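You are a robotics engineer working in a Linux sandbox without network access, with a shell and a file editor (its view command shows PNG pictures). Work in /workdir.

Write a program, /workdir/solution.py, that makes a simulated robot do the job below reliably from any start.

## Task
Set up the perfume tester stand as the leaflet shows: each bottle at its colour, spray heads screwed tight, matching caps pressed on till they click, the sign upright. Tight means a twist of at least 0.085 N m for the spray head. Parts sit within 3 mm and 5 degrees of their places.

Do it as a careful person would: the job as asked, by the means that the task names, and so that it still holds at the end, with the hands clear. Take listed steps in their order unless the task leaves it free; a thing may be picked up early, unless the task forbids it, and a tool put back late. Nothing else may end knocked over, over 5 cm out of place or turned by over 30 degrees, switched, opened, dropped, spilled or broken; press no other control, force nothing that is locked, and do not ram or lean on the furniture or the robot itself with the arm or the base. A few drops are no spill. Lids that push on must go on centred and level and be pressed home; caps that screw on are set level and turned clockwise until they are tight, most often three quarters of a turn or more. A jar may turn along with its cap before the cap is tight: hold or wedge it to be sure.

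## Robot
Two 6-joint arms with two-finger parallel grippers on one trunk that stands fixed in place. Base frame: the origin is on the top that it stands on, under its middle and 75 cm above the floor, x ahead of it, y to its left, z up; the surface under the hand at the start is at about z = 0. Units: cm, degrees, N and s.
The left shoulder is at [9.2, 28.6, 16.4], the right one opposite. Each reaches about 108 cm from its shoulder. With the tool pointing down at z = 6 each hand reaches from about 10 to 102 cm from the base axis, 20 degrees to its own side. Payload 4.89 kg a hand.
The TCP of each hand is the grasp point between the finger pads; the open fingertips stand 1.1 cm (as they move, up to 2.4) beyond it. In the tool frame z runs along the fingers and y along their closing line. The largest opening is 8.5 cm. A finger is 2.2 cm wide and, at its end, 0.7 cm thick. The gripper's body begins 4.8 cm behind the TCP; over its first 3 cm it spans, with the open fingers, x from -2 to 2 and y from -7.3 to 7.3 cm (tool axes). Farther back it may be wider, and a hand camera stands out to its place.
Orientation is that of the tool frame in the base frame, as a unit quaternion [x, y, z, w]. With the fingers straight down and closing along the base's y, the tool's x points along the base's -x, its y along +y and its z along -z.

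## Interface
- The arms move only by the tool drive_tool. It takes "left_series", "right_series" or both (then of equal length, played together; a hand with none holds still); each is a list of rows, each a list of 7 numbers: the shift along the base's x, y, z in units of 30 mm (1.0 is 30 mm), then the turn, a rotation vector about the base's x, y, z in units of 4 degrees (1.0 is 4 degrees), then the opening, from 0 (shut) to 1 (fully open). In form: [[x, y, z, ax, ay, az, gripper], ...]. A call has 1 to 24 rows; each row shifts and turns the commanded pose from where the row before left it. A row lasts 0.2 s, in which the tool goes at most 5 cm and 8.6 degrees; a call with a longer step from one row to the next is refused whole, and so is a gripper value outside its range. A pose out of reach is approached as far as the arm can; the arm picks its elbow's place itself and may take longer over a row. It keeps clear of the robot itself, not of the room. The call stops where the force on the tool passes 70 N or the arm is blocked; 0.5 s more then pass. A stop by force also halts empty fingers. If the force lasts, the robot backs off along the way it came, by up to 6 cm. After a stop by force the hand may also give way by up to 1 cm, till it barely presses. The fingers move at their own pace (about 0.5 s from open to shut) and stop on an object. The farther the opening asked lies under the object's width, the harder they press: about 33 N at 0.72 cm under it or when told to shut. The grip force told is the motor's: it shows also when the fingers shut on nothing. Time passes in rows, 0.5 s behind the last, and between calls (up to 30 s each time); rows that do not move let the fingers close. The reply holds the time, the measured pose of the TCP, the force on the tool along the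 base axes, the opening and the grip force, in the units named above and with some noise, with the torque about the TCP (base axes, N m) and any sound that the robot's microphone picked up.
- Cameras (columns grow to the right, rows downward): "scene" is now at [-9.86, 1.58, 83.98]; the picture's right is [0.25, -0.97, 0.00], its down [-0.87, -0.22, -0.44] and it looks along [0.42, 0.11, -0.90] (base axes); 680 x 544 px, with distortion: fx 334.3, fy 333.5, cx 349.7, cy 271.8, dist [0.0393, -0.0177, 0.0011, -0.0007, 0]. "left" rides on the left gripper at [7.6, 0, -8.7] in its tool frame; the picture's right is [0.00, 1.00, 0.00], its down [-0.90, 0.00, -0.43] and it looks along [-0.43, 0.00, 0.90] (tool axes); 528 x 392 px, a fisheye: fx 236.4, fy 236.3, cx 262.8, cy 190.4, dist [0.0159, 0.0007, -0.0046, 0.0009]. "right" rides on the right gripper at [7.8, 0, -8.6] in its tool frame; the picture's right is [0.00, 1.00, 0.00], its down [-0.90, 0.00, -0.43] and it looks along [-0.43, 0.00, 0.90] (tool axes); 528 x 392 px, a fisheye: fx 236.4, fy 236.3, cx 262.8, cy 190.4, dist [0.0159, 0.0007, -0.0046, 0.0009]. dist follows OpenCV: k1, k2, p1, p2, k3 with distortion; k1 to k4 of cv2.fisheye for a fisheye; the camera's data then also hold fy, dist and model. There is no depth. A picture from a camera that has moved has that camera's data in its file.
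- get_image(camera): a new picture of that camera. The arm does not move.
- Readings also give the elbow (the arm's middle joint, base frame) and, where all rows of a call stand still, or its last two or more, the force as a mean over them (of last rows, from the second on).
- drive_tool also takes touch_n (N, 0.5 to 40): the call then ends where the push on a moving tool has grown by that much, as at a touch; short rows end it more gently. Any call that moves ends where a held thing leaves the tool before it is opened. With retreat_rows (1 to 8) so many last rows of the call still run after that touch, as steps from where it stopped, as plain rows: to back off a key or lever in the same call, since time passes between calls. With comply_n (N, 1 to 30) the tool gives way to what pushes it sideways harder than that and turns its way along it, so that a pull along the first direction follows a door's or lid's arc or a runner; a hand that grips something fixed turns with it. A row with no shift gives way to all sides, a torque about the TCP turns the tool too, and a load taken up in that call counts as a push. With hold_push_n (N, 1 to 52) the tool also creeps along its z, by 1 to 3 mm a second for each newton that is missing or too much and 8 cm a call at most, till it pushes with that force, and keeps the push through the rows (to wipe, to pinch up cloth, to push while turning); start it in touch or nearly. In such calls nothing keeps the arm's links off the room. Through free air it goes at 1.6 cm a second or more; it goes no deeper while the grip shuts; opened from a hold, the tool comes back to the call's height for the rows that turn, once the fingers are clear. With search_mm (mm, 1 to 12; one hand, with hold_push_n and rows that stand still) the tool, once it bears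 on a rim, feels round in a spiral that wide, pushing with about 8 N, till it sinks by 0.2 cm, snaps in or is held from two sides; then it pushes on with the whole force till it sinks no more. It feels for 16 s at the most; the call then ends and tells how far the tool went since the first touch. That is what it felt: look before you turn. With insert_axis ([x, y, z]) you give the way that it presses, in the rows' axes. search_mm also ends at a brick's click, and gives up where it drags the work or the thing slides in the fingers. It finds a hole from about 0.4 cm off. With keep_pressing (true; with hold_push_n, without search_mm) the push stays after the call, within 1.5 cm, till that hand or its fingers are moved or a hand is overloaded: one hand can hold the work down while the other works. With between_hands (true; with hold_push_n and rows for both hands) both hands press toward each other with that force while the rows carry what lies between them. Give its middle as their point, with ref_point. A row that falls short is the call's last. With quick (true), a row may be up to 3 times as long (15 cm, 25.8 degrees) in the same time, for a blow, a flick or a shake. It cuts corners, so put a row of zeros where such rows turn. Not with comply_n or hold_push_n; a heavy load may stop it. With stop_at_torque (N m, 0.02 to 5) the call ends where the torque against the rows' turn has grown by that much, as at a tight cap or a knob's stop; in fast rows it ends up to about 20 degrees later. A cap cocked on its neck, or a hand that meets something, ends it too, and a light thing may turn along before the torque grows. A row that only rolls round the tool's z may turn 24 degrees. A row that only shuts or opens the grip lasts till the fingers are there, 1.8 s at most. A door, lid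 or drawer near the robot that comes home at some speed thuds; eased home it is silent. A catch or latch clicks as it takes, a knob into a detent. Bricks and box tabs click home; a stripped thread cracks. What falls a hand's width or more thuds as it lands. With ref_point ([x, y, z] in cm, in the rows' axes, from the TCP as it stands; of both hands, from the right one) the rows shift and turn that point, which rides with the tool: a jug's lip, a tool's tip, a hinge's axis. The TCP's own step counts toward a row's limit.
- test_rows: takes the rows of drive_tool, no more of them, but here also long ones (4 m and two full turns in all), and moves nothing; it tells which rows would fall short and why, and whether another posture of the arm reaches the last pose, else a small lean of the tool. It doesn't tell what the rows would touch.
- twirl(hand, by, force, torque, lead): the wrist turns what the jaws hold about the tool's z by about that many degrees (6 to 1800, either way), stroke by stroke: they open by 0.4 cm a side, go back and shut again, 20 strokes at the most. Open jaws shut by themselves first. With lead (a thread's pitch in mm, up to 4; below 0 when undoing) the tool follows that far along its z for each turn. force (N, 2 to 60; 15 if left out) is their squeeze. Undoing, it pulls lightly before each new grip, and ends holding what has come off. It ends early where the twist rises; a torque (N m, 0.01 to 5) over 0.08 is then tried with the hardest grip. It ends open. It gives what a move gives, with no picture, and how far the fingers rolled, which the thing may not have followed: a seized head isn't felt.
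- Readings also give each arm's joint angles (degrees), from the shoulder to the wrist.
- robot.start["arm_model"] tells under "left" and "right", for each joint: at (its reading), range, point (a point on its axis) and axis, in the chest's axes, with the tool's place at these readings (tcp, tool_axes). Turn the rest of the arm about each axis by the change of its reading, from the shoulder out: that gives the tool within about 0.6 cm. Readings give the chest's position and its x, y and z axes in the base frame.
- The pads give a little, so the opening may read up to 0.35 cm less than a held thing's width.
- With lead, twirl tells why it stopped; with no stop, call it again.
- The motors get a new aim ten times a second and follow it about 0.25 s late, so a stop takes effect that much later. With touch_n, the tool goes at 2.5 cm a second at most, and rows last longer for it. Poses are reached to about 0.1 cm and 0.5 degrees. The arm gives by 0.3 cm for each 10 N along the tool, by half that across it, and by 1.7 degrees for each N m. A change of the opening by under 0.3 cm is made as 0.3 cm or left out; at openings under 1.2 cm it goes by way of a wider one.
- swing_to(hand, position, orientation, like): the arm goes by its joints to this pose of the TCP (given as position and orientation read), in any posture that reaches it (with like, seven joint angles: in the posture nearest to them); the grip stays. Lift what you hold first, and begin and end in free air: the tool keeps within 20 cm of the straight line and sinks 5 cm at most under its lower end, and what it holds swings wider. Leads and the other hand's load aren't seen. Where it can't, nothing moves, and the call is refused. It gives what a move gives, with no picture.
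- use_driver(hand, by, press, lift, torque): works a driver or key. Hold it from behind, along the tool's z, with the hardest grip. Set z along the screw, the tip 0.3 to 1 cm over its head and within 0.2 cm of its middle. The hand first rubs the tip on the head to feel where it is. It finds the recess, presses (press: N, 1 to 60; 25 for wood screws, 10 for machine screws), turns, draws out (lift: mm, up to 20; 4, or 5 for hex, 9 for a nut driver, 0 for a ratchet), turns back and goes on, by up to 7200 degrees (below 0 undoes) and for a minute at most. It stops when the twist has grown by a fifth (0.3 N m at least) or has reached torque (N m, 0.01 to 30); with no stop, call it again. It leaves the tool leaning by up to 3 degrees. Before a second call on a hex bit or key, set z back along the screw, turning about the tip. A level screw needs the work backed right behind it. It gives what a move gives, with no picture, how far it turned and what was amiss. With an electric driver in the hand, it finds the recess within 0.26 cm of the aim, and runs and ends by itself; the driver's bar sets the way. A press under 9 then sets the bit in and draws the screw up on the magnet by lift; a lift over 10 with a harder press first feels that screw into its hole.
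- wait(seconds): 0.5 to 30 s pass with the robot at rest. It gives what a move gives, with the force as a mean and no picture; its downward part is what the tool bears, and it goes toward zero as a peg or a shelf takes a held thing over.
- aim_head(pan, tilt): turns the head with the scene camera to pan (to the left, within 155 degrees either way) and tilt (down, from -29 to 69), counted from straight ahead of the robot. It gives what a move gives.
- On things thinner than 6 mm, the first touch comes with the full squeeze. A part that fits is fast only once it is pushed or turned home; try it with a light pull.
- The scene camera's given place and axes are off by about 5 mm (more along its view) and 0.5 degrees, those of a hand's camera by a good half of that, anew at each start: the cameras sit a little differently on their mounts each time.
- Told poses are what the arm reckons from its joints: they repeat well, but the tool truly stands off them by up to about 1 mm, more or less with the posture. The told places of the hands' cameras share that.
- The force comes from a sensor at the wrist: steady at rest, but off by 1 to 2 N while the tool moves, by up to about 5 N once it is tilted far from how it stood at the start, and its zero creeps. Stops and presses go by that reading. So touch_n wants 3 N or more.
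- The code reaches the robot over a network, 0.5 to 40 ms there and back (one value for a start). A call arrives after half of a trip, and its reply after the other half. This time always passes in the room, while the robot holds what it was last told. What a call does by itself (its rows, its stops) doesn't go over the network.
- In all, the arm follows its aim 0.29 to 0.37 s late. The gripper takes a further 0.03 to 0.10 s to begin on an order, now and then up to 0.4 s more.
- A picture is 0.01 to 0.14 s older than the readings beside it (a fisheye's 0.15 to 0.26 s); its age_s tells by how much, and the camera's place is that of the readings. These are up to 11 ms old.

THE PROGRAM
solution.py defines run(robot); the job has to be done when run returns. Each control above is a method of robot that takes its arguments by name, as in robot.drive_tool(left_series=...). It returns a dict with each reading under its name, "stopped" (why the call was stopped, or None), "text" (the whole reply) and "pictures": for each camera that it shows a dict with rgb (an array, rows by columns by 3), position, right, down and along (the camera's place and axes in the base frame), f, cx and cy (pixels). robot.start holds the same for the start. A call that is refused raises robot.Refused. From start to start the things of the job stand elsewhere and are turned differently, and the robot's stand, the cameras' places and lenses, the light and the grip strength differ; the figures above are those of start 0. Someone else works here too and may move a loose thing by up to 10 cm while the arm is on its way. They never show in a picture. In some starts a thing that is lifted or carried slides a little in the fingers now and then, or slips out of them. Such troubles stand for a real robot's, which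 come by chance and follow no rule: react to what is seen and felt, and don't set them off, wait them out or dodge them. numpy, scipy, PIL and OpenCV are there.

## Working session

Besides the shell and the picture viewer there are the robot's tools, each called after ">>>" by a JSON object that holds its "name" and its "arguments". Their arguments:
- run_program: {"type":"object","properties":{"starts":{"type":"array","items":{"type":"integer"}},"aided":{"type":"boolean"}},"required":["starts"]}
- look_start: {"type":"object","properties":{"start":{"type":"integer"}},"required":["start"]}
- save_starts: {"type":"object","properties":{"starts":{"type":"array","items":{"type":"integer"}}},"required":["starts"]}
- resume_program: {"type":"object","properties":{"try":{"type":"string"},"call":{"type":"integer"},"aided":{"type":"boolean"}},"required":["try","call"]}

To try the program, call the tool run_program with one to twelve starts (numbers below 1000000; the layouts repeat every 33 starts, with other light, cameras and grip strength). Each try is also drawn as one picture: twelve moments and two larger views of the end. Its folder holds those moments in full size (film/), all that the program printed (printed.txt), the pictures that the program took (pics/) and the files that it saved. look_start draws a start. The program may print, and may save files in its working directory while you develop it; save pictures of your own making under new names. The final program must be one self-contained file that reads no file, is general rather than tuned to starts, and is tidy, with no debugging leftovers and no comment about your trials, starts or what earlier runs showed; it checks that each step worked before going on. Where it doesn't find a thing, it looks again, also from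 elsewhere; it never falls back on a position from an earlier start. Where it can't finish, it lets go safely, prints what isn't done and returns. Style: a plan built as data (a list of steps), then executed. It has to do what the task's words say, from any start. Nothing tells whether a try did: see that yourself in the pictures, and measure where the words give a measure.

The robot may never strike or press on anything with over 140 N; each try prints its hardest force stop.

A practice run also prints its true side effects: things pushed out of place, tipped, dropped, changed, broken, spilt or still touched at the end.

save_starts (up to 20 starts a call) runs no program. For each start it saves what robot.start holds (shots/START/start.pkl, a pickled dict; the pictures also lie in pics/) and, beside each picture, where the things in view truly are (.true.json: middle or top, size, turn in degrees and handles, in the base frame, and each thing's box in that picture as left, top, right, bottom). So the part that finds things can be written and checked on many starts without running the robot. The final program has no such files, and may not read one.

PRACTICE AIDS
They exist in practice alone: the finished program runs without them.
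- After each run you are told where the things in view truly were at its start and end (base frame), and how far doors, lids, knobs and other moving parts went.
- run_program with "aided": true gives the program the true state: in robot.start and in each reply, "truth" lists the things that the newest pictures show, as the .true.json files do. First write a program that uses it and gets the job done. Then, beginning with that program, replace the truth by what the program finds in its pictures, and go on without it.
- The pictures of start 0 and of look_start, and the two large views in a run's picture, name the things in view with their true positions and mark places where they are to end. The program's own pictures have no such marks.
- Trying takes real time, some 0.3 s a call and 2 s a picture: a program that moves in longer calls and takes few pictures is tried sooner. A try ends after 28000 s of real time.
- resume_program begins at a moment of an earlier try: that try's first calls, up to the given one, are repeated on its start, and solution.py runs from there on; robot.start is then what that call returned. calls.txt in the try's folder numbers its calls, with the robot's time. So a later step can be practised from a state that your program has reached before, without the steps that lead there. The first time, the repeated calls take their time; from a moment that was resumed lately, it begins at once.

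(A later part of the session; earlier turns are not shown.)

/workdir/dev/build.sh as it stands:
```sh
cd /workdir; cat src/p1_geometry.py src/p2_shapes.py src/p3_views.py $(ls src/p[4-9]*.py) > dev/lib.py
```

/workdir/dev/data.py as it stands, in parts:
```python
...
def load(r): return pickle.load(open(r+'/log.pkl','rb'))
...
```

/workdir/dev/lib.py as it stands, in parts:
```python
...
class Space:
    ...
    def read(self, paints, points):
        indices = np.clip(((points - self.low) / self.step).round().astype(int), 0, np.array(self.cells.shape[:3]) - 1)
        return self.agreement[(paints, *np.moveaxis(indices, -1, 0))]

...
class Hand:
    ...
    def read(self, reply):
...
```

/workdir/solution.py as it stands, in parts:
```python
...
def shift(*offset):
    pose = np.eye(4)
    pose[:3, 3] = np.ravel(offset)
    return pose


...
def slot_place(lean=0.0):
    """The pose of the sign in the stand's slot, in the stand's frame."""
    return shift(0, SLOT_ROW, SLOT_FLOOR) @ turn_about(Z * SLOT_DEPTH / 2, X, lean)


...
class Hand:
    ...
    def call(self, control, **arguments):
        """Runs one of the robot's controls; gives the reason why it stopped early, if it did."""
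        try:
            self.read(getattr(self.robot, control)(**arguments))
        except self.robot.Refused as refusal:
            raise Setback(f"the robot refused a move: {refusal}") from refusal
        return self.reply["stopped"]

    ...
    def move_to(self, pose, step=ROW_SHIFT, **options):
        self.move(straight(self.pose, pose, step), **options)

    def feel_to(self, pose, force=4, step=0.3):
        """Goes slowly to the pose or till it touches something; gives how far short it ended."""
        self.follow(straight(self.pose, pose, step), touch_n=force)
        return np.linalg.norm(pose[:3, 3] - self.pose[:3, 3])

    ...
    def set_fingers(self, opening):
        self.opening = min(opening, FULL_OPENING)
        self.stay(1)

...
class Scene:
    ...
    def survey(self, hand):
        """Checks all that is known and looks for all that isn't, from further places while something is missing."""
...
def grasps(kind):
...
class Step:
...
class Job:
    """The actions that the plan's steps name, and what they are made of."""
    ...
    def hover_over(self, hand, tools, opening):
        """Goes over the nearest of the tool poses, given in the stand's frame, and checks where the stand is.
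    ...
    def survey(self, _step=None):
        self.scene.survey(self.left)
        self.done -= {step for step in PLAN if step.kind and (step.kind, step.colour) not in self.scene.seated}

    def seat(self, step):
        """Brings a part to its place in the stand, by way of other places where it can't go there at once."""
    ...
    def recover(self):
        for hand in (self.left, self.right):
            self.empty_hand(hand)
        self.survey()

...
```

>>> {"name": "run_program", "arguments": {"starts": [1001,1004,1007,1010,1013,1016,1019,1022,1025,1028,1031,1032]}}

```text
start 1001: the program ran to its end; ended at 1033 s after 368 calls; force stops 0; side effects: none; picture: runs/032_start1001/film.png
truly, at the start (base frame, cm): tester stand middle [29.8, -13.9, 1.8], turned 5.0 degrees; pink rose tester middle [28.0, 20.4, 4.6], turned -90.0 degrees; yellow lemon tester middle [28.0, 34.8, 4.6], turned -90.0 degrees; blue ocean tester middle [27.8, 7.7, 3.8], turned -90.0 degrees; green mint tester middle [28.0, 27.6, 4.6], turned -90.0 degrees; scent sign middle [40.5, 31.0, 8.3], turned -90.0 degrees; spray head middle [34.8, 34.8, 5.0], turned -90.0 degrees; pink tester cap middle [21.3, 27.6, 2.7], turned -90.0 degrees; spray head middle [37.5, 28.0, 2.0], turned -175.0 degrees; yellow tester cap middle [21.3, 13.2, 2.7], turned -90.0 degrees; spray head middle [37.6, 20.9, 2.0], turned 158.0 degrees; blue tester cap middle [21.3, 34.8, 2.7], turned -90.0 degrees; spray head middle [37.6, 6.4, 1.1], turned -144.0 degrees; green tester cap middle [21.3, 20.4, 2.7], turned -90.0 degrees; tester stand leaflet middle [55.9, 18.9, 13.3], turned -90.0 degrees; folded sweatshirt middle [87.4, 28.6, 13.8], turned -101.0 degrees
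truly, at the end (base frame, cm): tester stand middle [29.8, -13.9, 1.8], turned 5.0 degrees; pink rose tester middle [20.4, -15.9, 5.0], turned -175.0 degrees; yellow lemon tester middle [26.7, -15.3, 5.0], turned -84.0 degrees; blue ocean tester middle [33.1, -14.8, 5.0], turned -84.0 degrees; green mint tester middle [39.5, -14.3, 5.0], turned -84.0 degrees; scent sign middle [29.5, -9.5, 9.1], turned 5.0 degrees; pink tester cap middle [20.4, -15.9, 9.3], turned -133.0 degrees; yellow tester cap middle [26.7, -15.3, 9.3], turned -111.0 degrees; blue tester cap middle [33.1, -14.8, 9.3], turned 54.0 degrees; green tester cap middle [39.5, -14.3, 9.3], turned -100.0 degrees; tester stand leaflet middle [55.9, 18.9, 13.3], turned -90.0 degrees; folded sweatshirt middle [87.4, 28.6, 13.8], turned -101.0 degrees
truly, parts that move: perfume bottle trigger turns from 0 (shut) to 16 (open) degrees: -0 at the start, -0 to -0 on the way, -0 at the end
The tester stand is set up.

start 1004: the program ran to its end; ended at 1125 s after 422 calls; force stops 0; side effects: none; picture: runs/032_start1004/film.png
truly, at the start (base frame, cm): tester stand middle [25.9, -9.4, 1.8], turned 47.0 degrees; pink rose tester middle [28.0, 20.4, 4.6], turned -90.0 degrees; yellow lemon tester middle [28.0, 34.8, 4.6], turned -90.0 degrees; blue ocean tester middle [29.3, 13.9, 4.6], turned 135.0 degrees; green mint tester middle [28.0, 27.6, 4.6], turned -90.0 degrees; scent sign middle [40.5, 31.0, 8.3], turned -90.0 degrees; spray head middle [37.4, 36.9, 2.0], turned 1.0 degrees; pink tester cap middle [21.3, 27.6, 2.7], turned -90.0 degrees; spray head middle [34.8, 27.6, 5.0], turned -90.0 degrees; yellow tester cap middle [19.4, 6.2, 1.6], turned -5.0 degrees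; spray head middle [38.4, 19.0, 2.0], turned 162.0 degrees; blue tester cap middle [21.3, 34.8, 2.7], turned -90.0 degrees; spray head middle [38.1, 2.7, 1.2], turned 92.0 degrees; green tester cap middle [20.4, 19.8, 2.7], turned -88.0 degrees; tester stand leaflet middle [55.4, 22.9, 13.3], turned -90.0 degrees; perfume bottle trigger middle [66.2, -13.8, 2.9], turned to -0.0 degrees (shut 0.0, open 16.0)
truly, at the end (base frame, cm): tester stand middle [25.9, -9.4, 1.8], turned 47.0 degrees; pink rose tester middle [20.2, -17.2, 5.0], turned -43.0 degrees; yellow lemon tester middle [24.6, -12.6, 5.0], turned -132.0 degrees; blue ocean tester middle [28.9, -7.9, 5.0], turned 138.0 degrees; green mint tester middle [33.3, -3.1, 5.0], turned -133.0 degrees; scent sign middle [22.4, -6.2, 9.1], turned 47.0 degrees; pink tester cap middle [20.2, -17.2, 9.3], turned -155.0 degrees; yellow tester cap middle [24.6, -12.6, 9.3], turned 124.0 degrees; blue tester cap middle [28.9, -7.9, 9.3], turned 64.0 degrees; green tester cap middle [33.3, -3.1, 9.3], turned -104.0 degrees; tester stand leaflet middle [55.4, 22.9, 13.3], turned -90.0 degrees; folded sweatshirt middle [87.4, 28.6, 13.8], turned -101.0 degrees
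truly, parts that move: perfume bottle trigger turns from 0 (shut) to 16 (open) degrees: -0 at the start, -0 to -0 on the way, -0 at the end
seat the pink cap: the pink cap isn't where it was
The tester stand is set up.

start 1007: the program ran to its end; ended at 1096 s after 426 calls; force stops 0; side effects: none; picture: runs/032_start1007/film.png
truly, at the start (base frame, cm): tester stand middle [31.7, -8.1, 1.8], turned -52.0 degrees; pink rose tester middle [28.0, 20.4, 4.6], turned -90.0 degrees; yellow lemon tester middle [28.3, 44.6, 1.8], turned -169.0 degrees; blue ocean tester middle [28.0, 11.5, 4.6], turned 159.0 degrees; green mint tester middle [25.6, 27.2, 4.6], turned -25.0 degrees; scent sign middle [40.5, 31.0, 8.3], turned -90.0 degrees; spray head middle [36.0, 40.3, 1.2], turned -149.0 degrees; pink tester cap middle [21.7, 34.0, 2.7], turned 6.0 degrees; spray head middle [36.5, 30.6, 5.0], turned 146.0 degrees; yellow tester cap middle [19.1, 13.6, 2.7], turned -1.0 degrees; spray head middle [34.8, 20.4, 5.0], turned -90.0 degrees; blue tester cap middle [21.2, 43.0, 1.6], turned 163.0 degrees; spray head middle [37.5, 13.6, 2.0], turned -176.0 degrees; green tester cap middle [21.3, 20.4, 2.7], turned -90.0 degrees; tester stand leaflet middle [56.0, 15.0, 13.3], turned -90.0 degrees; tester parts board middle [30.5, 24.0, 2.9], turned -90.0 degrees
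truly, at the end (base frame, cm): tester stand middle [31.7, -8.1, 1.8], turned -52.0 degrees; pink rose tester middle [24.9, -1.3, 5.0], turned -143.0 degrees; yellow lemon tester middle [28.8, -6.3, 5.0], turned -52.0 degrees; blue ocean tester middle [32.7, -11.4, 5.0], turned 128.0 degrees; green mint tester middle [36.6, -16.5, 5.0], turned -51.0 degrees; scent sign middle [35.1, -5.4, 9.1], turned -53.0 degrees; pink tester cap middle [24.9, -1.3, 9.3], turned 3.0 degrees; yellow tester cap middle [28.8, -6.3, 9.3], turned -19.0 degrees; blue tester cap middle [32.7, -11.4, 9.3], turned 92.0 degrees; green tester cap middle [36.6, -16.5, 9.3], turned -126.0 degrees; tester stand leaflet middle [56.0, 15.0, 13.3], turned -90.0 degrees; folded sweatshirt middle [87.4, 28.6, 13.8], turned -101.0 degrees
truly, parts that move: perfume bottle trigger turns from 0 (shut) to 16 (open) degrees: -0 at the start, -0 to -0 on the way, -0 at the end
The tester stand is set up.

start 1010: the program ran to its end; ended at 1151 s after 458 calls; force stops 0; side effects: none; picture: runs/032_start1010/film.png
truly, at the start (base frame, cm): tester stand middle [26.2, -9.7, 1.8], turned 162.0 degrees; pink rose tester middle [27.6, 20.4, 4.6], turned -88.0 degrees; yellow lemon tester middle [25.9, 44.5, 1.8], turned -159.0 degrees; blue ocean tester middle [27.9, 13.2, 4.6], turned -88.0 degrees; green mint tester middle [27.3, 27.5, 4.6], turned -88.0 degrees; scent sign middle [39.6, 31.5, 8.3], turned -88.0 degrees; spray head middle [36.4, 36.2, 2.0], turned 166.0 degrees; pink tester cap middle [20.6, 27.3, 2.7], turned -88.0 degrees; spray head middle [34.1, 27.8, 5.0], turned -88.0 degrees; yellow tester cap middle [21.4, 9.8, 2.7], turned -30.0 degrees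; spray head middle [36.9, 22.1, 2.0], turned 12.0 degrees; blue tester cap middle [20.7, 32.4, 2.7], turned -76.0 degrees; spray head middle [35.9, 6.2, 1.2], turned 89.0 degrees; green tester cap middle [20.9, 20.1, 2.7], turned -88.0 degrees; perfume bottle trigger middle [66.2, -13.8, 2.9], turned to -0.0 degrees (shut 0.0, open 16.0); tester stand leaflet middle [55.2, 18.4, 13.3], turned -91.0 degrees
truly, at the end (base frame, cm): tester stand middle [26.2, -9.7, 1.8], turned 162.0 degrees; pink rose tester middle [35.7, -11.4, 5.0], turned -108.0 degrees; yellow lemon tester middle [29.6, -9.5, 5.0], turned -16.0 degrees; blue ocean tester middle [23.5, -7.6, 5.0], turned -106.0 degrees; green mint tester middle [17.4, -5.6, 5.0], turned -107.0 degrees; scent sign middle [24.7, -14.1, 9.1], turned 162.0 degrees; pink tester cap middle [35.7, -11.4, 9.3], turned -77.0 degrees; yellow tester cap middle [29.6, -9.5, 9.3], turned -39.0 degrees; blue tester cap middle [23.5, -7.6, 9.3], turned 11.0 degrees; green tester cap middle [17.4, -5.6, 9.3], turned -116.0 degrees; tester stand leaflet middle [55.2, 18.4, 13.3], turned -91.0 degrees
truly, parts that move: perfume bottle trigger turns from 0 (shut) to 16 (open) degrees: -0 at the start, -0 to -0 on the way, -0 at the end
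seat the yellow bottle: the fingers shut to 0.0 cm on the yellow bottle
seat the blue cap: the blue cap slipped out of the fingers
The tester stand is set up.

start 1013: the program ran to its end; ended at 1054 s after 380 calls; force stops 0; side effects: none; picture: runs/032_start1013/film.png
truly, at the start (base frame, cm): tester stand middle [23.3, -10.5, 1.8], turned -10.0 degrees; pink rose tester middle [28.0, 20.4, 4.6], turned -90.0 degrees; yellow lemon tester middle [29.7, 44.7, 1.8], turned 65.0 degrees; blue ocean tester middle [28.0, 13.2, 4.6], turned -90.0 degrees; green mint tester middle [28.0, 27.6, 4.6], turned -90.0 degrees; scent sign middle [40.6, 31.0, 8.3], turned -90.0 degrees; spray head middle [35.2, 41.7, 1.2], turned -67.0 degrees; pink tester cap middle [21.3, 27.6, 2.7], turned -90.0 degrees; spray head middle [34.8, 27.6, 5.0], turned -90.0 degrees; yellow tester cap middle [20.6, 10.4, 2.7], turned 7.0 degrees; spray head middle [32.1, 18.8, 2.0], turned -4.0 degrees; blue tester cap middle [21.3, 34.8, 2.7], turned -90.0 degrees; spray head middle [31.7, 12.4, 2.0], turned -21.0 degrees; green tester cap middle [21.3, 20.4, 2.7], turned -90.0 degrees; perfume bottle trigger middle [66.2, -13.8, 2.9], turned to -0.0 degrees (shut 0.0, open 16.0); perfume spray bottle middle [62.9, -20.7, 2.9], turned 173.0 degrees
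truly, at the end (base frame, cm): tester stand middle [23.3, -10.5, 1.8], turned -10.0 degrees; pink rose tester middle [13.7, -10.0, 5.0], turned 170.0 degrees; yellow lemon tester middle [20.0, -11.1, 5.0], turned -99.0 degrees; blue ocean tester middle [26.2, -12.3, 5.0], turned -100.0 degrees; green mint tester middle [32.6, -13.4, 5.0], turned -99.0 degrees; scent sign middle [24.0, -6.3, 9.1], turned -10.0 degrees; pink tester cap middle [13.7, -10.0, 9.3], turned -159.0 degrees; yellow tester cap middle [20.0, -11.1, 9.3], turned 0.0 degrees; blue tester cap middle [26.2, -12.3, 9.3], turned 71.0 degrees; green tester cap middle [32.6, -13.4, 9.3], turned -117.0 degrees; tester stand leaflet middle [55.8, 16.1, 13.3], turned -88.0 degrees; folded sweatshirt middle [87.4, 28.6, 13.8], turned -101.0 degrees
truly, parts that move: perfume bottle trigger turns from 0 (shut) to 16 (open) degrees: -0 at the start, -0 to -0 on the way, -0 at the end
The tester stand is set up.

start 1016: the program ran to its end; ended at 1005 s after 380 calls; force stops 0; side effects: none; picture: runs/032_start1016/film.png
truly, at the start (base frame, cm): tester stand middle [27.0, -8.0, 1.8], turned -90.0 degrees; pink rose tester middle [28.0, 20.4, 4.6], turned -90.0 degrees; yellow lemon tester middle [28.0, 34.8, 4.6], turned -90.0 degrees; blue ocean tester middle [28.0, 13.2, 4.6], turned -90.0 degrees; green mint tester middle [28.0, 27.6, 4.6], turned -90.0 degrees; scent sign middle [40.5, 31.0, 8.3], turned -90.0 degrees; spray head middle [36.9, 41.1, 1.2], turned 82.0 degrees; pink tester cap middle [21.0, 25.7, 2.7], turned -166.0 degrees; spray head middle [34.8, 27.6, 5.0], turned -90.0 degrees; yellow tester cap middle [20.6, 10.6, 2.7], turned 103.0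 degrees; spray head middle [32.3, 21.9, 2.0], turned -12.0 degrees; blue tester cap middle [21.3, 34.8, 2.7], turned -90.0 degrees; spray head middle [37.5, 3.0, 1.2], turned 91.0 degrees; green tester cap middle [21.7, 19.4, 2.7], turned -166.0 degrees; tester stand leaflet middle [54.7, 17.2, 13.3], turned -89.0 degrees; folded sweatshirt middle [87.4, 28.6, 13.8], turned -101.0 degrees
truly, at the end (base frame, cm): tester stand middle [27.0, -8.0, 1.8], turned -90.0 degrees; pink rose tester middle [25.8, 1.5, 5.0], turned 180.0 degrees; yellow lemon tester middle [25.8, -4.8, 5.0], turned -179.0 degrees; blue ocean tester middle [25.8, -11.3, 5.0], turned 180.0 degrees; green mint tester middle [25.8, -17.6, 5.0], turned -178.0 degrees; scent sign middle [31.4, -8.1, 9.1], turned -90.0 degrees; pink tester cap middle [25.8, 1.5, 9.3], turned 164.0 degrees; yellow tester cap middle [25.8, -4.8, 9.3], turned 100.0 degrees; blue tester cap middle [25.8, -11.3, 9.3], turned -152.0 degrees; green tester cap middle [25.8, -17.6, 9.3], turned 154.0 degrees; tester stand leaflet middle [54.7, 17.2, 13.3], turned -89.0 degrees; folded sweatshirt middle [87.4, 28.6, 13.8], turned -101.0 degrees
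truly, parts that move: perfume bottle trigger turns from 0 (shut) to 16 (open) degrees: -0 at the start, -0 to -0 on the way, -0 at the end
seat the blue cap: the fingers shut to 0.0 cm on the blue cap
The tester stand is set up.

start 1019: the program ran to its end; ended at 988 s after 381 calls; force stops 0; side effects: none; picture: runs/032_start1019/film.png
truly, at the start (base frame, cm): tester stand middle [26.4, -10.9, 1.8], turned -159.0 degrees; pink rose tester middle [28.0, 20.4, 4.6], turned -90.0 degrees; yellow lemon tester middle [25.9, 41.2, 4.1], turned -54.0 degrees; blue ocean tester middle [28.0, 13.2, 4.6], turned -90.0 degrees; green mint tester middle [28.0, 27.6, 4.6], turned -90.0 degrees; scent sign middle [40.5, 31.0, 8.3], turned -90.0 degrees; spray head middle [34.8, 34.8, 5.0], turned -90.0 degrees; pink tester cap middle [22.8, 28.4, 2.7], turned 89.0 degrees; spray head middle [34.8, 27.6, 5.0], turned -90.0 degrees; yellow tester cap middle [21.5, 10.2, 2.7], turned -70.0 degrees; spray head middle [34.8, 20.4, 5.0], turned -90.0 degrees; blue tester cap middle [21.3, 34.8, 2.7], turned -90.0 degrees; spray head middle [31.2, 5.5, 1.2], turned 45.0 degrees; green tester cap middle [21.3, 20.4, 2.7], turned -90.0 degrees; tester stand leaflet middle [54.7, 16.0, 13.3], turned -91.0 degrees; perfume bottle trigger middle [66.2, -13.8, 2.9], turned to -0.0 degrees (shut 0.0, open 16.0)
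truly, at the end (base frame, cm): tester stand middle [26.4, -10.9, 1.8], turned -159.0 degrees; pink rose tester middle [35.0, -6.3, 5.0], turned -69.0 degrees; yellow lemon tester middle [29.0, -8.6, 5.0], turned -67.0 degrees; blue ocean tester middle [23.0, -10.9, 5.0], turned -157.0 degrees; green mint tester middle [17.1, -13.3, 5.0], turned -158.0 degrees; scent sign middle [27.9, -14.7, 9.1], turned -159.0 degrees; pink tester cap middle [35.0, -6.3, 9.3], turned 62.0 degrees; yellow tester cap middle [29.0, -8.6, 9.3], turned -79.0 degrees; blue tester cap middle [23.0, -10.9, 9.3], turned 56.0 degrees; green tester cap middle [17.1, -13.3, 9.3], turned -130.0 degrees; tester stand leaflet middle [54.7, 16.0, 13.3], turned -91.0 degrees; folded sweatshirt middle [87.4, 28.6, 13.8], turned -101.0 degrees
truly, parts that move: perfume bottle trigger turns from 0 (shut) to 16 (open) degrees: -0 at the start, -0 to -0 on the way, -0 at the end
seat the pink bottle: the pink bottle slipped out of the fingers
The tester stand is set up.

start 1022: the program ran to its end; ended at 1014 s after 378 calls; force stops 0; side effects: none; picture: runs/032_start1022/film.png
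truly, at the start (base frame, cm): tester stand middle [25.7, -9.1, 1.8], turned 132.0 degrees; pink rose tester middle [28.0, 20.4, 4.6], turned -90.0 degrees; yellow lemon tester middle [31.9, 41.2, 4.1], turned -38.0 degrees; blue ocean tester middle [29.1, 14.3, 4.6], turned -72.0 degrees; green mint tester middle [28.1, 33.2, 4.6], turned -178.0 degrees; scent sign middle [40.5, 31.0, 8.3], turned -90.0 degrees; spray head middle [37.6, 37.8, 2.7], turned -172.0 degrees; pink tester cap middle [21.3, 27.6, 2.7], turned -90.0 degrees; spray head middle [34.8, 27.6, 5.0], turned -90.0 degrees; yellow tester cap middle [21.3, 13.2, 2.7], turned -90.0 degrees; spray head middle [37.8, 21.1, 2.0], turned 161.0 degrees; blue tester cap middle [22.1, 37.8, 2.7], turned 102.0 degrees; spray head middle [38.5, 13.9, 2.0], turned 142.0 degrees; green tester cap middle [21.3, 20.4, 2.7], turned -90.0 degrees; tester stand leaflet middle [55.3, 14.7, 13.3], turned -87.0 degrees; perfume bottle trigger middle [66.2, -13.8, 2.9], turned to -0.0 degrees (shut 0.0, open 16.0)
truly, at the end (base frame, cm): tester stand middle [25.7, -9.1, 1.8], turned 132.0 degrees; pink rose tester middle [32.9, -15.5, 5.0], turned -47.0 degrees; yellow lemon tester middle [28.7, -10.7, 5.0], turned -137.0 degrees; blue ocean tester middle [24.4, -5.9, 5.0], turned -137.0 degrees; green mint tester middle [20.2, -1.1, 5.0], turned 132.0 degrees; scent sign middle [22.2, -12.1, 9.1], turned 132.0 degrees; pink tester cap middle [32.9, -15.5, 9.3], turned -127.0 degrees; yellow tester cap middle [28.7, -10.7, 9.3], turned -98.0 degrees; blue tester cap middle [24.4, -5.9, 9.3], turned -117.0 degrees; green tester cap middle [20.2, -1.1, 9.3], turned -120.0 degrees; tester stand leaflet middle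 [55.3, 14.7, 13.3], turned -87.0 degrees
truly, parts that move: perfume bottle trigger turns from 0 (shut) to 16 (open) degrees: -0 at the start, -0 to -0 on the way, -0 at the end
The tester stand is set up.

start 1025: the program ran to its end; ended at 1187 s after 475 calls; force stops 0; side effects: none; picture: runs/032_start1025/film.png
truly, at the start (base frame, cm): tester stand middle [30.4, -9.5, 1.8], turned -95.0 degrees; pink rose tester middle [26.6, 20.6, 4.6], turned -84.0 degrees; yellow lemon tester middle [26.2, 44.9, 1.8], turned -164.0 degrees; blue ocean tester middle [28.0, 13.2, 4.6], turned -90.0 degrees; green mint tester middle [31.0, 31.0, 4.6], turned -145.0 degrees; scent sign middle [40.6, 31.0, 8.3], turned -90.0 degrees; spray head middle [34.2, 44.5, 1.2], turned -24.0 degrees; pink tester cap middle [21.8, 31.4, 2.7], turned -94.0 degrees; spray head middle [31.6, 25.2, 2.0], turned -6.0 degrees; yellow tester cap middle [21.3, 13.2, 2.7], turned -90.0 degrees; spray head middle [34.8, 20.4, 5.0], turned -90.0 degrees; blue tester cap middle [21.1, 42.9, 1.6], turned 18.0 degrees; spray head middle [37.6, 14.7, 2.0], turned 5.0 degrees; green tester cap middle [21.3, 20.4, 2.7], turned -90.0 degrees; tester stand leaflet middle [56.2, 22.1, 13.3], turned -92.0 degrees; perfume bottle trigger middle [66.2, -13.8, 2.9], turned to -0.0 degrees (shut 0.0, open 16.0)
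truly, at the end (base frame, cm): tester stand middle [30.4, -9.5, 1.8], turned -95.0 degrees; pink rose tester middle [30.0, 0.2, 5.0], turned -93.0 degrees; yellow lemon tester middle [29.4, -6.1, 5.0], turned -95.0 degrees; blue ocean tester middle [29.0, -12.6, 5.0], turned 175.0 degrees; green mint tester middle [28.3, -19.0, 5.0], turned 85.0 degrees; scent sign middle [34.6, -9.9, 9.1], turned -95.0 degrees; pink tester cap middle [30.0, 0.2, 9.4], turned -114.0 degrees; yellow tester cap middle [29.4, -6.1, 9.3], turned -100.0 degrees; blue tester cap middle [29.0, -12.6, 9.3], turned 21.0 degrees; green tester cap middle [28.3, -19.0, 9.3], turned -132.0 degrees; tester stand leaflet middle [56.2, 22.1, 13.3], turned -92.0 degrees; folded sweatshirt middle [87.4, 28.6, 13.8], turned -101.0 degrees
truly, parts that move: perfume bottle trigger turns from 0 (shut) to 16 (open) degrees: -0 at the start, -0 to -0 on the way, -0 at the end
seat the yellow bottle: the yellow bottle isn't where it was
seat the blue cap: the blue cap slipped out of the fingers
The tester stand is set up.

start 1028: the program ran to its end; ended at 966 s after 365 calls; force stops 0; side effects: none; picture: runs/032_start1028/film.png
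truly, at the start (base frame, cm): tester stand middle [25.9, -12.2, 1.8], turned 33.0 degrees; pink rose tester middle [28.0, 20.4, 4.6], turned -90.0 degrees; yellow lemon tester middle [28.0, 34.8, 4.6], turned -90.0 degrees; blue ocean tester middle [28.0, 13.2, 4.6], turned -90.0 degrees; green mint tester middle [28.0, 27.6, 4.6], turned -90.0 degrees; scent sign middle [40.5, 31.0, 8.3], turned -90.0 degrees; spray head middle [34.8, 34.8, 5.0], turned -90.0 degrees; pink tester cap middle [21.3, 27.6, 2.7], turned -90.0 degrees; spray head middle [34.8, 27.6, 5.0], turned -90.0 degrees; yellow tester cap middle [22.4, 6.2, 1.6], turned 7.0 degrees; spray head middle [31.3, 22.8, 2.0], turned 5.0 degrees; spray head middle [37.7, 8.3, 1.2], turned -5.0 degrees; green tester cap middle [19.5, 20.7, 2.7], turned -148.0 degrees; perfume bottle trigger middle [66.2, -13.8, 2.9], turned to -0.0 degrees (shut 0.0, open 16.0); perfume spray bottle middle [62.9, -20.7, 2.9], turned 173.0 degrees; tester stand leaflet middle [54.8, 16.5, 13.3], turned -90.0 degrees
truly, at the end (base frame, cm): tester stand middle [25.9, -12.2, 1.8], turned 33.0 degrees; pink rose tester middle [18.5, -18.4, 5.0], turned -146.0 degrees; yellow lemon tester middle [23.9, -14.9, 5.0], turned -146.0 degrees; blue ocean tester middle [29.3, -11.5, 5.0], turned -146.0 degrees; green mint tester middle [34.6, -8.0, 5.0], turned -148.0 degrees; scent sign middle [23.5, -8.4, 9.1], turned 33.0 degrees; pink tester cap middle [18.5, -18.4, 9.3], turned -139.0 degrees; yellow tester cap middle [23.9, -14.9, 9.3], turned 111.0 degrees; blue tester cap middle [29.3, -11.5, 9.3], turned -69.0 degrees; green tester cap middle [34.6, -8.0, 9.3], turned -161.0 degrees; tester stand leaflet middle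 [54.8, 16.5, 13.3], turned -90.0 degrees; folded sweatshirt middle [87.4, 28.6, 13.8], turned -101.0 degrees
truly, parts that move: perfume bottle trigger turns from 0 (shut) to 16 (open) degrees: -0 at the start, -0 to -0 on the way, -0 at the end
The tester stand is set up.

start 1031: the program ran to its end; ended at 1016 s after 390 calls; force stops 0; side effects: none; picture: runs/032_start1031/film.png
truly, at the start (base frame, cm): tester stand middle [27.1, -12.0, 1.8], turned -166.0 degrees; pink rose tester middle [28.0, 20.4, 4.6], turned -90.0 degrees; yellow lemon tester middle [27.8, 37.9, 4.6], turned 139.0 degrees; blue ocean tester middle [25.4, 3.9, 1.8], turned 153.0 degrees; green mint tester middle [28.0, 27.6, 4.6], turned -90.0 degrees; scent sign middle [40.5, 31.0, 8.3], turned -90.0 degrees; spray head middle [34.8, 34.8, 5.0], turned -90.0 degrees; pink tester cap middle [21.3, 27.6, 2.7], turned -90.0 degrees; spray head middle [32.2, 25.5, 2.0], turned 0.0 degrees; yellow tester cap middle [20.1, 11.7, 2.7], turned -69.0 degrees; spray head middle [34.8, 20.4, 5.0], turned -90.0 degrees; blue tester cap middle [21.3, 34.8, 2.7], turned -90.0 degrees; spray head middle [36.0, 1.2, 1.2], turned 98.0 degrees; green tester cap middle [21.3, 20.4, 2.7], turned -90.0 degrees; tester stand leaflet middle [56.1, 17.2, 13.3], turned -91.0 degrees; perfume bottle trigger middle [66.2, -13.8, 2.9], turned to -0.0 degrees (shut 0.0, open 16.0)
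truly, at the end (base frame, cm): tester stand middle [27.1, -12.0, 1.8], turned -166.0 degrees; pink rose tester middle [36.1, -8.5, 5.0], turned -165.0 degrees; yellow lemon tester middle [29.9, -10.1, 5.0], turned 104.0 degrees; blue ocean tester middle [23.7, -11.6, 5.0], turned 105.0 degrees; green mint tester middle [17.4, -13.1, 5.0], turned -166.0 degrees; scent sign middle [28.2, -16.4, 9.1], turned -166.0 degrees; pink tester cap middle [36.1, -8.5, 9.3], turned -134.0 degrees; yellow tester cap middle [29.9, -10.1, 9.3], turned -79.0 degrees; blue tester cap middle [23.7, -11.6, 9.3], turned 50.0 degrees; green tester cap middle [17.4, -13.1, 9.3], turned -131.0 degrees; tester stand leaflet middle [56.1, 17.2, 13.3], turned -91.0 degrees; folded sweatshirt middle [87.4, 28.6, 13.8], turned -101.0 degrees
truly, parts that move: perfume bottle trigger turns from 0 (shut) to 16 (open) degrees: -0 at the start, -0 to -0 on the way, -0 at the end
seat the blue spray head: the spray head isn't where it was
The tester stand is set up.

start 1032: the program ran to its end; ended at 1109 s after 427 calls; force stops 0; side effects: none; picture: runs/032_start1032/film.png
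truly, at the start (base frame, cm): tester stand middle [28.5, -13.3, 1.8], turned -163.0 degrees; pink rose tester middle [28.0, 20.4, 4.6], turned -90.0 degrees; yellow lemon tester middle [27.2, 33.3, 4.6], turned -173.0 degrees; blue ocean tester middle [29.1, 13.9, 4.6], turned -47.0 degrees; green mint tester middle [28.0, 27.6, 4.6], turned -90.0 degrees; scent sign middle [40.5, 31.0, 8.3], turned -90.0 degrees; spray head middle [37.8, 35.9, 2.0], turned -2.0 degrees; pink tester cap middle [21.6, 26.1, 2.7], turned 72.0 degrees; spray head middle [38.5, 25.4, 2.0], turned -175.0 degrees; yellow tester cap middle [18.9, 11.7, 2.7], turned -62.0 degrees; spray head middle [34.8, 20.4, 5.0], turned -90.0 degrees; blue tester cap middle [21.3, 34.8, 2.7], turned -90.0 degrees; spray head middle [34.9, 7.9, 1.2], turned 72.0 degrees; green tester cap middle [21.3, 20.4, 2.7], turned -90.0 degrees; tester stand leaflet middle [55.2, 20.7, 13.3], turned -90.0 degrees; perfume spray bottle middle [62.9, -20.7, 2.9], turned 173.0 degrees
truly, at the end (base frame, cm): tester stand middle [28.5, -13.4, 1.8], turned -163.0 degrees; pink rose tester middle [37.3, -9.4, 5.0], turned -72.0 degrees; yellow lemon tester middle [31.2, -11.3, 5.0], turned -72.0 degrees; blue ocean tester middle [25.0, -13.1, 5.0], turned -73.0 degrees; green mint tester middle [19.0, -15.0, 5.0], turned -162.0 degrees; scent sign middle [29.9, -17.8, 9.1], turned -163.0 degrees; pink tester cap middle [37.3, -9.4, 9.3], turned 86.0 degrees; yellow tester cap middle [31.2, -11.3, 9.3], turned -77.0 degrees; blue tester cap middle [25.0, -13.1, 9.3], turned -159.0 degrees; green tester cap middle [19.0, -15.0, 9.3], turned -132.0 degrees; tester stand leaflet middle [55.2, 20.7, 13.3], turned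 -90.0 degrees; folded sweatshirt middle [87.4, 28.6, 13.8], turned -101.0 degrees
truly, parts that move: perfume bottle trigger turns from 0 (shut) to 16 (open) degrees: -0 at the start, -0 to -0 on the way, -0 at the end
seat the green spray head: the spray head slipped out of the fingers
seat the blue cap: the blue cap isn't where it was
The tester stand is set up.
```

```bash
cd /workdir; ls runs/032_start1010 runs/032_start1010/film; cat > dev/verify.py <<'EOF'
import numpy as np
D={1001:((29.8,-13.9,5),[(20.4,-15.9,-175),(26.7,-15.3,-84),(33.1,-14.8,-84),(39.5,-14.3,-84)],(29.5,-9.5,5)),
1004:((25.9,-9.4,47),[(20.2,-17.2,-43),(24.6,-12.6,-132),(28.9,-7.9,138),(33.3,-3.1,-133)],(22.4,-6.2,47)),
1007:((31.7,-8.1,-52),[(24.9,-1.3,-143),(28.8,-6.3,-52),(32.7,-11.4,128),(36.6,-16.5,-51)],(35.1,-5.4,-53)),
1010:((26.2,-9.7,162),[(35.7,-11.4,-108),(29.6,-9.5,-16),(23.5,-7.6,-106),(17.4,-5.6,-107)],(24.7,-14.1,162)),
1013:((23.3,-10.5,-10),[(13.7,-10.0,170),(20.0,-11.1,-99),(26.2,-12.3,-100),(32.6,-13.4,-99)],(24.0,-6.3,-10)),
1016:((27,-8,-90),[(25.8,1.5,180),(25.8,-4.8,-179),(25.8,-11.3,180),(25.8,-17.6,-178)],(31.4,-8.1,-90)),
1019:((26.4,-10.9,-159),[(35,-6.3,-69),(29,-8.6,-67),(23,-10.9,-157),(17.1,-13.3,-158)],(27.9,-14.7,-159)),
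1022:((25.7,-9.1,132),[(32.9,-15.5,-47),(28.7,-10.7,-137),(24.4,-5.9,-137),(20.2,-1.1,132)],(22.2,-12.1,132)),
1025:((30.4,-9.5,-95),[(30,0.2,-93),(29.4,-6.1,-95),(29,-12.6,175),(28.3,-19,85)],(34.6,-9.9,-95)),
1028:((25.9,-12.2,33),[(18.5,-18.4,-146),(23.9,-14.9,-146),(29.3,-11.5,-146),(34.6,-8,-148)],(23.5,-8.4,33)),
1031:((27.1,-12,-166),[(36.1,-8.5,-165),(29.9,-10.1,104),(23.7,-11.6,105),(17.4,-13.1,-166)],(28.2,-16.4,-166)),
1032:((28.5,-13.4,-163),[(37.3,-9.4,-72),(31.2,-11.3,-72),(25,-13.1,-73),(19,-15,-162)],(29.9,-17.8,-163))}
for k,(s,B,g) in D.items():
    a=np.radians(s[2]); R=np.array([[np.cos(a),np.sin(a)],[-np.sin(a),np.cos(a)]]); L=lambda p:R@(np.array(p[:2])-s[:2])
    print(k,'bottles mm',[round(10*np.linalg.norm(L(b)-((i-1.5)*6.4,-1.2)),1).item() for i,b in enumerate(B)],'deg',[(b[2]-s[2]+45)%90-45 for b in B],'sign mm',(10*(L(g)-(0,4.4))).round(1))
EOF
python dev/verify.py
```

```text
runs/032_start1010:
calls.txt
film
film.png
pics
printed.txt
solution.py

runs/032_start1010/film:
00_0s.png
01_23s.png
02_87s.png
03_116s.png
04_155s.png
05_221s.png
06_276s.png
07_458s.png
08_582s.png
09_775s.png
10_1065s.png
11_1151s.png
1001 bottles mm [0.7, 0.8, 0.2, 0.5] deg [0, 1, 1, 1] sign mm [0.8 0.1]
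1004 bottles mm [0.5, 0.4, 0.6, 1.0] deg [0, 1, 1, 0] sign mm [-0.5  3.4]
1007 bottles mm [0.6, 0.2, 0.5, 1.2] deg [-1, 0, 0, 1] sign mm [-0.3 -0.6]
1010 bottles mm [1.3, 0.5, 0.4, 0.4] deg [0, 2, 2, 1] sign mm [0.7 2.5]
1013 bottles mm [0.6, 0.7, 0.8, 0.7] deg [0, 1, 0, 1] sign mm [-0.4 -1.4]
1016 bottles mm [1.0, 0.0, 1.0, 0.0] deg [0, 1, 0, 2] sign mm [ 1. -0.]
1019 bottles mm [0.8, 0.5, 0.3, 1.2] deg [0, 2, 2, 1] sign mm [-0.4 -3.1]
1022 bottles mm [1.3, 0.4, 0.5, 0.7] deg [1, 1, 1, 0] sign mm [1.1 2.1]
1025 bottles mm [0.5, 1.4, 0.8, 0.8] deg [2, 0, 0, 0] sign mm [ 0.3 -1.8]
1028 bottles mm [0.4, 0.6, 0.7, 0.2] deg [1, 1, 1, -1] sign mm [0.6 0.9]
1031 bottles mm [0.3, 0.4, 0.1, 1.1] deg [1, 0, 1, 0] sign mm [-0.   1.4]
1032 bottles mm [0.5, 0.2, 1.3, 0.7] deg [1, 1, 0, 1] sign mm [-0.5  2.2]
```

View /workdir/runs/032_start1010/film.png

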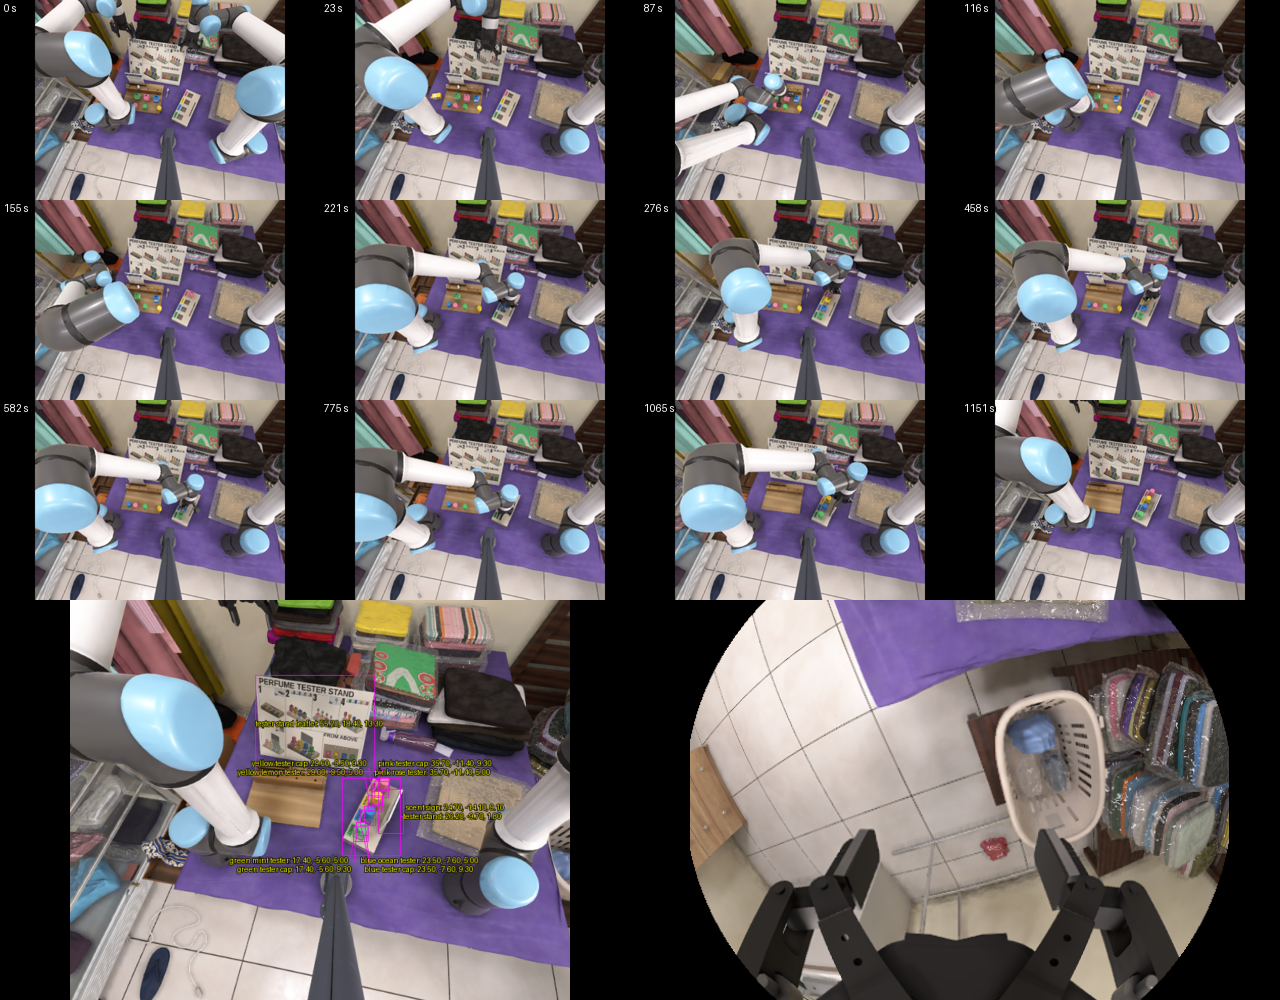

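```bash
cd /workdir/dev; cat > signstat.py <<'EOF'
import sys,glob,pickle,re,numpy as np
np.set_printoptions(suppress=True,precision=2)
first=True
for run in sys.argv[1:]:
  for d in sorted(glob.glob('/workdir/runs/%s_*'%run)):
    tr=open(d+'/trace.txt').read()
    if 'straighten' not in tr: continue
    _,L=pickle.load(open(d+'/log.pkl','rb'))
    vs=sorted({int(v) for v in re.findall(r'v(\d+) lean',tr)})
    out=[]
    for n in vs+[len(L)-3]:
        T={t['name']:t for t in L[n][5] or []}
        if 'scent sign' in T and 'tester stand' in T:
            s,g=T['tester stand'],T['scent sign']
            if first: print(g); first=False
            a=np.radians(s['yaw'] if 'yaw' in s else s['turn']); R=np.array([[np.cos(a),np.sin(a)],[-np.sin(a),np.cos(a)]])
            o=R@(np.array(g['centre'][:2])-s['centre'][:2])-(0,4.4)
            r=re.findall(r'v%d lean [\d.]+ s([\d.]+)'%n,tr)
            out.append('%+.1f/%.1f°%s'%(10*o[1],g.get('tilt',-1),'['+' '.join(x[1:] for x in r)+']' if r else ' x%+.1f'%(10*o[0])))
    print(d[-12:],'  '.join(out))
EOF
python signstat.py 029 030 031
```

```text
{'name': 'scent sign', 'centre': [29.4, -9.2, 9.1], 'size': [12.0, 0.5, 15.0], 'yaw': 5.0, 'tilt': 2, 'foot_top_z': [1.6, 16.6]}
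029_start110 +3.2/2.0°[.25 .72 .03]  +3.2/2.0°[.37 .70 .03]  +0.2/0.0°[.61 .39 .26]  +0.2/0.0° x-0.1
029_start165 +3.0/2.0°[.25 .73 .09]  +3.0/2.0°[.26 .75 .08]  -2.0/2.0°[.27 .23 .70]  -2.0/2.0°[.19 .09 .69]  -2.0/2.0° x-0.3
029_start171 -3.0/2.0°[.35 .18 .64]  -1.0/1.0°[.12 .20 .09]  -1.0/1.0° x-0.0
029_start172 +0.9/1.0°[.23 .28 .03]  +0.9/1.0° x+0.1
029_start173 -2.8/2.0°[.35 .35 .67]  -2.8/2.0°[.30 .33 .69]  -1.8/1.0°[.32 .34 .16]  -1.8/1.0° x+0.2
029_start177 +328.2/6.0° x-233.9
029_start180 +0.9/0.0°[.74 .41 .39]  +0.9/0.0° x+1.2
029_start184 +2.6/2.0°[.20 .68 .04]  -3.2/2.0°[.51 .32 .68]  -3.2/2.0°[.50 .32 .71]  +2.6/2.0°[.37 .74 .04]  +2.6/2.0° x-0.3
029_start187 +74.2/5.0° x-399.7
029_start188 +2.9/2.0°[.29 .65 .15]  +1.9/1.0°[.29 .41 .10]  +2.7/2.0°[.28 .69 .19]  +1.7/1.0°[.33 .20 .23]  +1.7/1.0° x+0.1
029_start189 +2.5/2.0°[.15 .49 .00]  -2.9/2.0°[.25 .20 .72]  -2.9/2.0°[.27 .19 .72]  -2.9/2.0°[.39 .21 .70]  -2.9/2.0° x-0.0
029_start190 +2.8/2.0°[.46 .76 .15]  -2.9/2.0°[.31 .13 .64]  +1.3/1.0°[.21 .21 .17]  +1.3/1.0° x+0.3
030_start177 +0.8/0.0°[.64 .62 .06]  +0.8/0.0° x+0.3
030_start187 +85.1/6.0° x-399.0
030_start191 +91.0/4.0° x-390.0
030_start194 +3.2/2.0°[.43 .70 .12]  -3.1/2.0°[.14 .16 .73]  +2.2/2.0°[.43 .71 .07]  +3.2/2.0°[.47 .73 .09]  +3.2/2.0° x-0.1
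030_start195 +1.7/1.0°[.30 .19 .30]  +1.7/1.0° x+0.1
030_start199 +1.3/1.0°[.32 .20 .20]  +1.3/1.0° x-0.8
030_start200 +3.2/2.0°[.49 .69 .12]  +1.2/1.0°[.17 .06 .22]  +1.2/1.0° x+0.1
030_start201 +3.4/2.0°[.36 .51 .06]  -2.4/2.0°[.36 .14 .72]  +2.0/1.0°[.28 .38 .07]  +3.4/2.0°[.31 .51 .07]  +3.4/2.0° x+0.3
030_start203 +3.2/2.0°[.34 .75 .00]  -2.7/2.0°[.32 .29 .65]  -0.4/1.0°[.21 .33 .03]  -0.4/1.0° x+0.9
030_start207 +0.9/2.0°[.25 .35 .09]  +0.9/2.0° x+0.1
030_start208 +2.4/2.0°[.43 .67 .17]  +2.4/2.0°[.44 .75 .05]  -2.7/2.0°[.15 .19 .49]  +2.4/2.0°[.45 .69 .05]  +2.4/2.0° x+0.5
030_start212 +3.4/2.0°[.42 .72 .02]  +3.4/2.0°[.35 .74 .02]  -2.2/2.0°[.38 .25 .42]  -0.8/1.0°[.24 .34 .05]  -0.8/1.0° x-0.6
031_start187 +2.1/2.0°[.41 .75 .07]  -0.9/0.0°[.72 .48 .39]  -0.9/0.0° x+0.0
031_start191 -1.0/1.0°[.08 .24 .07]  -1.0/1.0° x+1.0
031_start220 +3.0/2.0°[.42 .64 .17]  +3.0/2.0°[.53 .62 .22]  -1.0/1.0°[.10 .08 .17]  -1.0/1.0° x+1.0
031_start224 +3.0/2.0°[.54 .71 .32]  +3.0/2.0°[.46 .70 .24]  -3.0/2.0°[.37 .29 .70]  +1.0/1.0°[.39 .12 .29]  +1.0/1.0° x+0.0
031_start229 +2.0/2.0°[.22 .65 .00]  -2.0/1.0°[.13 .22 .04]  -2.0/1.0° x-0.2
031_start234 +3.2/2.0°[.39 .71 .19]  +0.4/0.0°[.67 .42 .29]  +0.4/0.0° x-0.6
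031_start241 +2.5/2.0°[.34 .62 .15]  +1.5/2.0°[.29 .25 .18]  +1.5/2.0° x-0.7
031_start249 +2.5/2.0°[.56 .73 .18]  -2.9/2.0°[.19 .16 .64]  -2.9/2.0°[.29 .23 .56]  -2.9/2.0°[.23 .07 .67]  -2.9/2.0° x+0.4
```

```bash
cd /workdir; cat > dev/short.py <<'EOF'

def _run(robot):
    job=Job(robot); scene,hand=job.scene,job.left
    job.survey(); step=Step('seat','sign')
    for _ in range(3):
        try: job.seat(step); break
        except Setback as e: print(e); job.recover()
    tool,view=job.hover_over(hand,[slot_place()@g.pose for g in grasps('sign')[:2]],3.0)
    def state():
        T={t['name']:t for t in robot.get_image(camera='left')['truth']}
        s,g=T['tester stand'],T['scent sign']; a=np.radians(s['yaw'])
        return '%+.0f/%d'%(10*(np.array([-np.sin(a),np.cos(a)])@(np.array(g['centre'][:2])-s['centre'][:2])-4.4),g['tilt'])
    hand.set_fingers(3.0); hand.feel_to(tool,step=0.5)
    for name,width,pause in (('shut',0,0),('0.6',0.6,1.5),('0.8',0.8,1.5),('1.0',1.0,1.5)):
        out=[]
        for side in (1,-1,1,-1):
            hand.move_to(tool@shift(0,side*(1.25+0.52),0),0.15); hand.move_to(tool,0.5); hand.call('wait',seconds=1)
            before=state()
            hand.set_fingers(width); w=hand.width
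            if pause: hand.call('wait',seconds=pause)
            hand.set_fingers(3.0 if width else 2.0); hand.set_fingers(3.0)
            hand.call('wait',seconds=4)
            out.append('%s>%s'%(before,state()))
        print(name,'w%.2f'%w,'  '.join(out))
EOF
sh dev/mk.sh dev/short.py; tail -3 solution.py | cut -c1-80; cat dev/mk.sh
```

```text
            hand.call('wait',seconds=4)
            out.append('%s>%s'%(before,state()))
        print(name,'w%.2f'%w,'  '.join(out))
cd /workdir; sh dev/build.sh; cat dev/lib.py dev/hooks.py $1 > solution.py; python -c "import solution"
```

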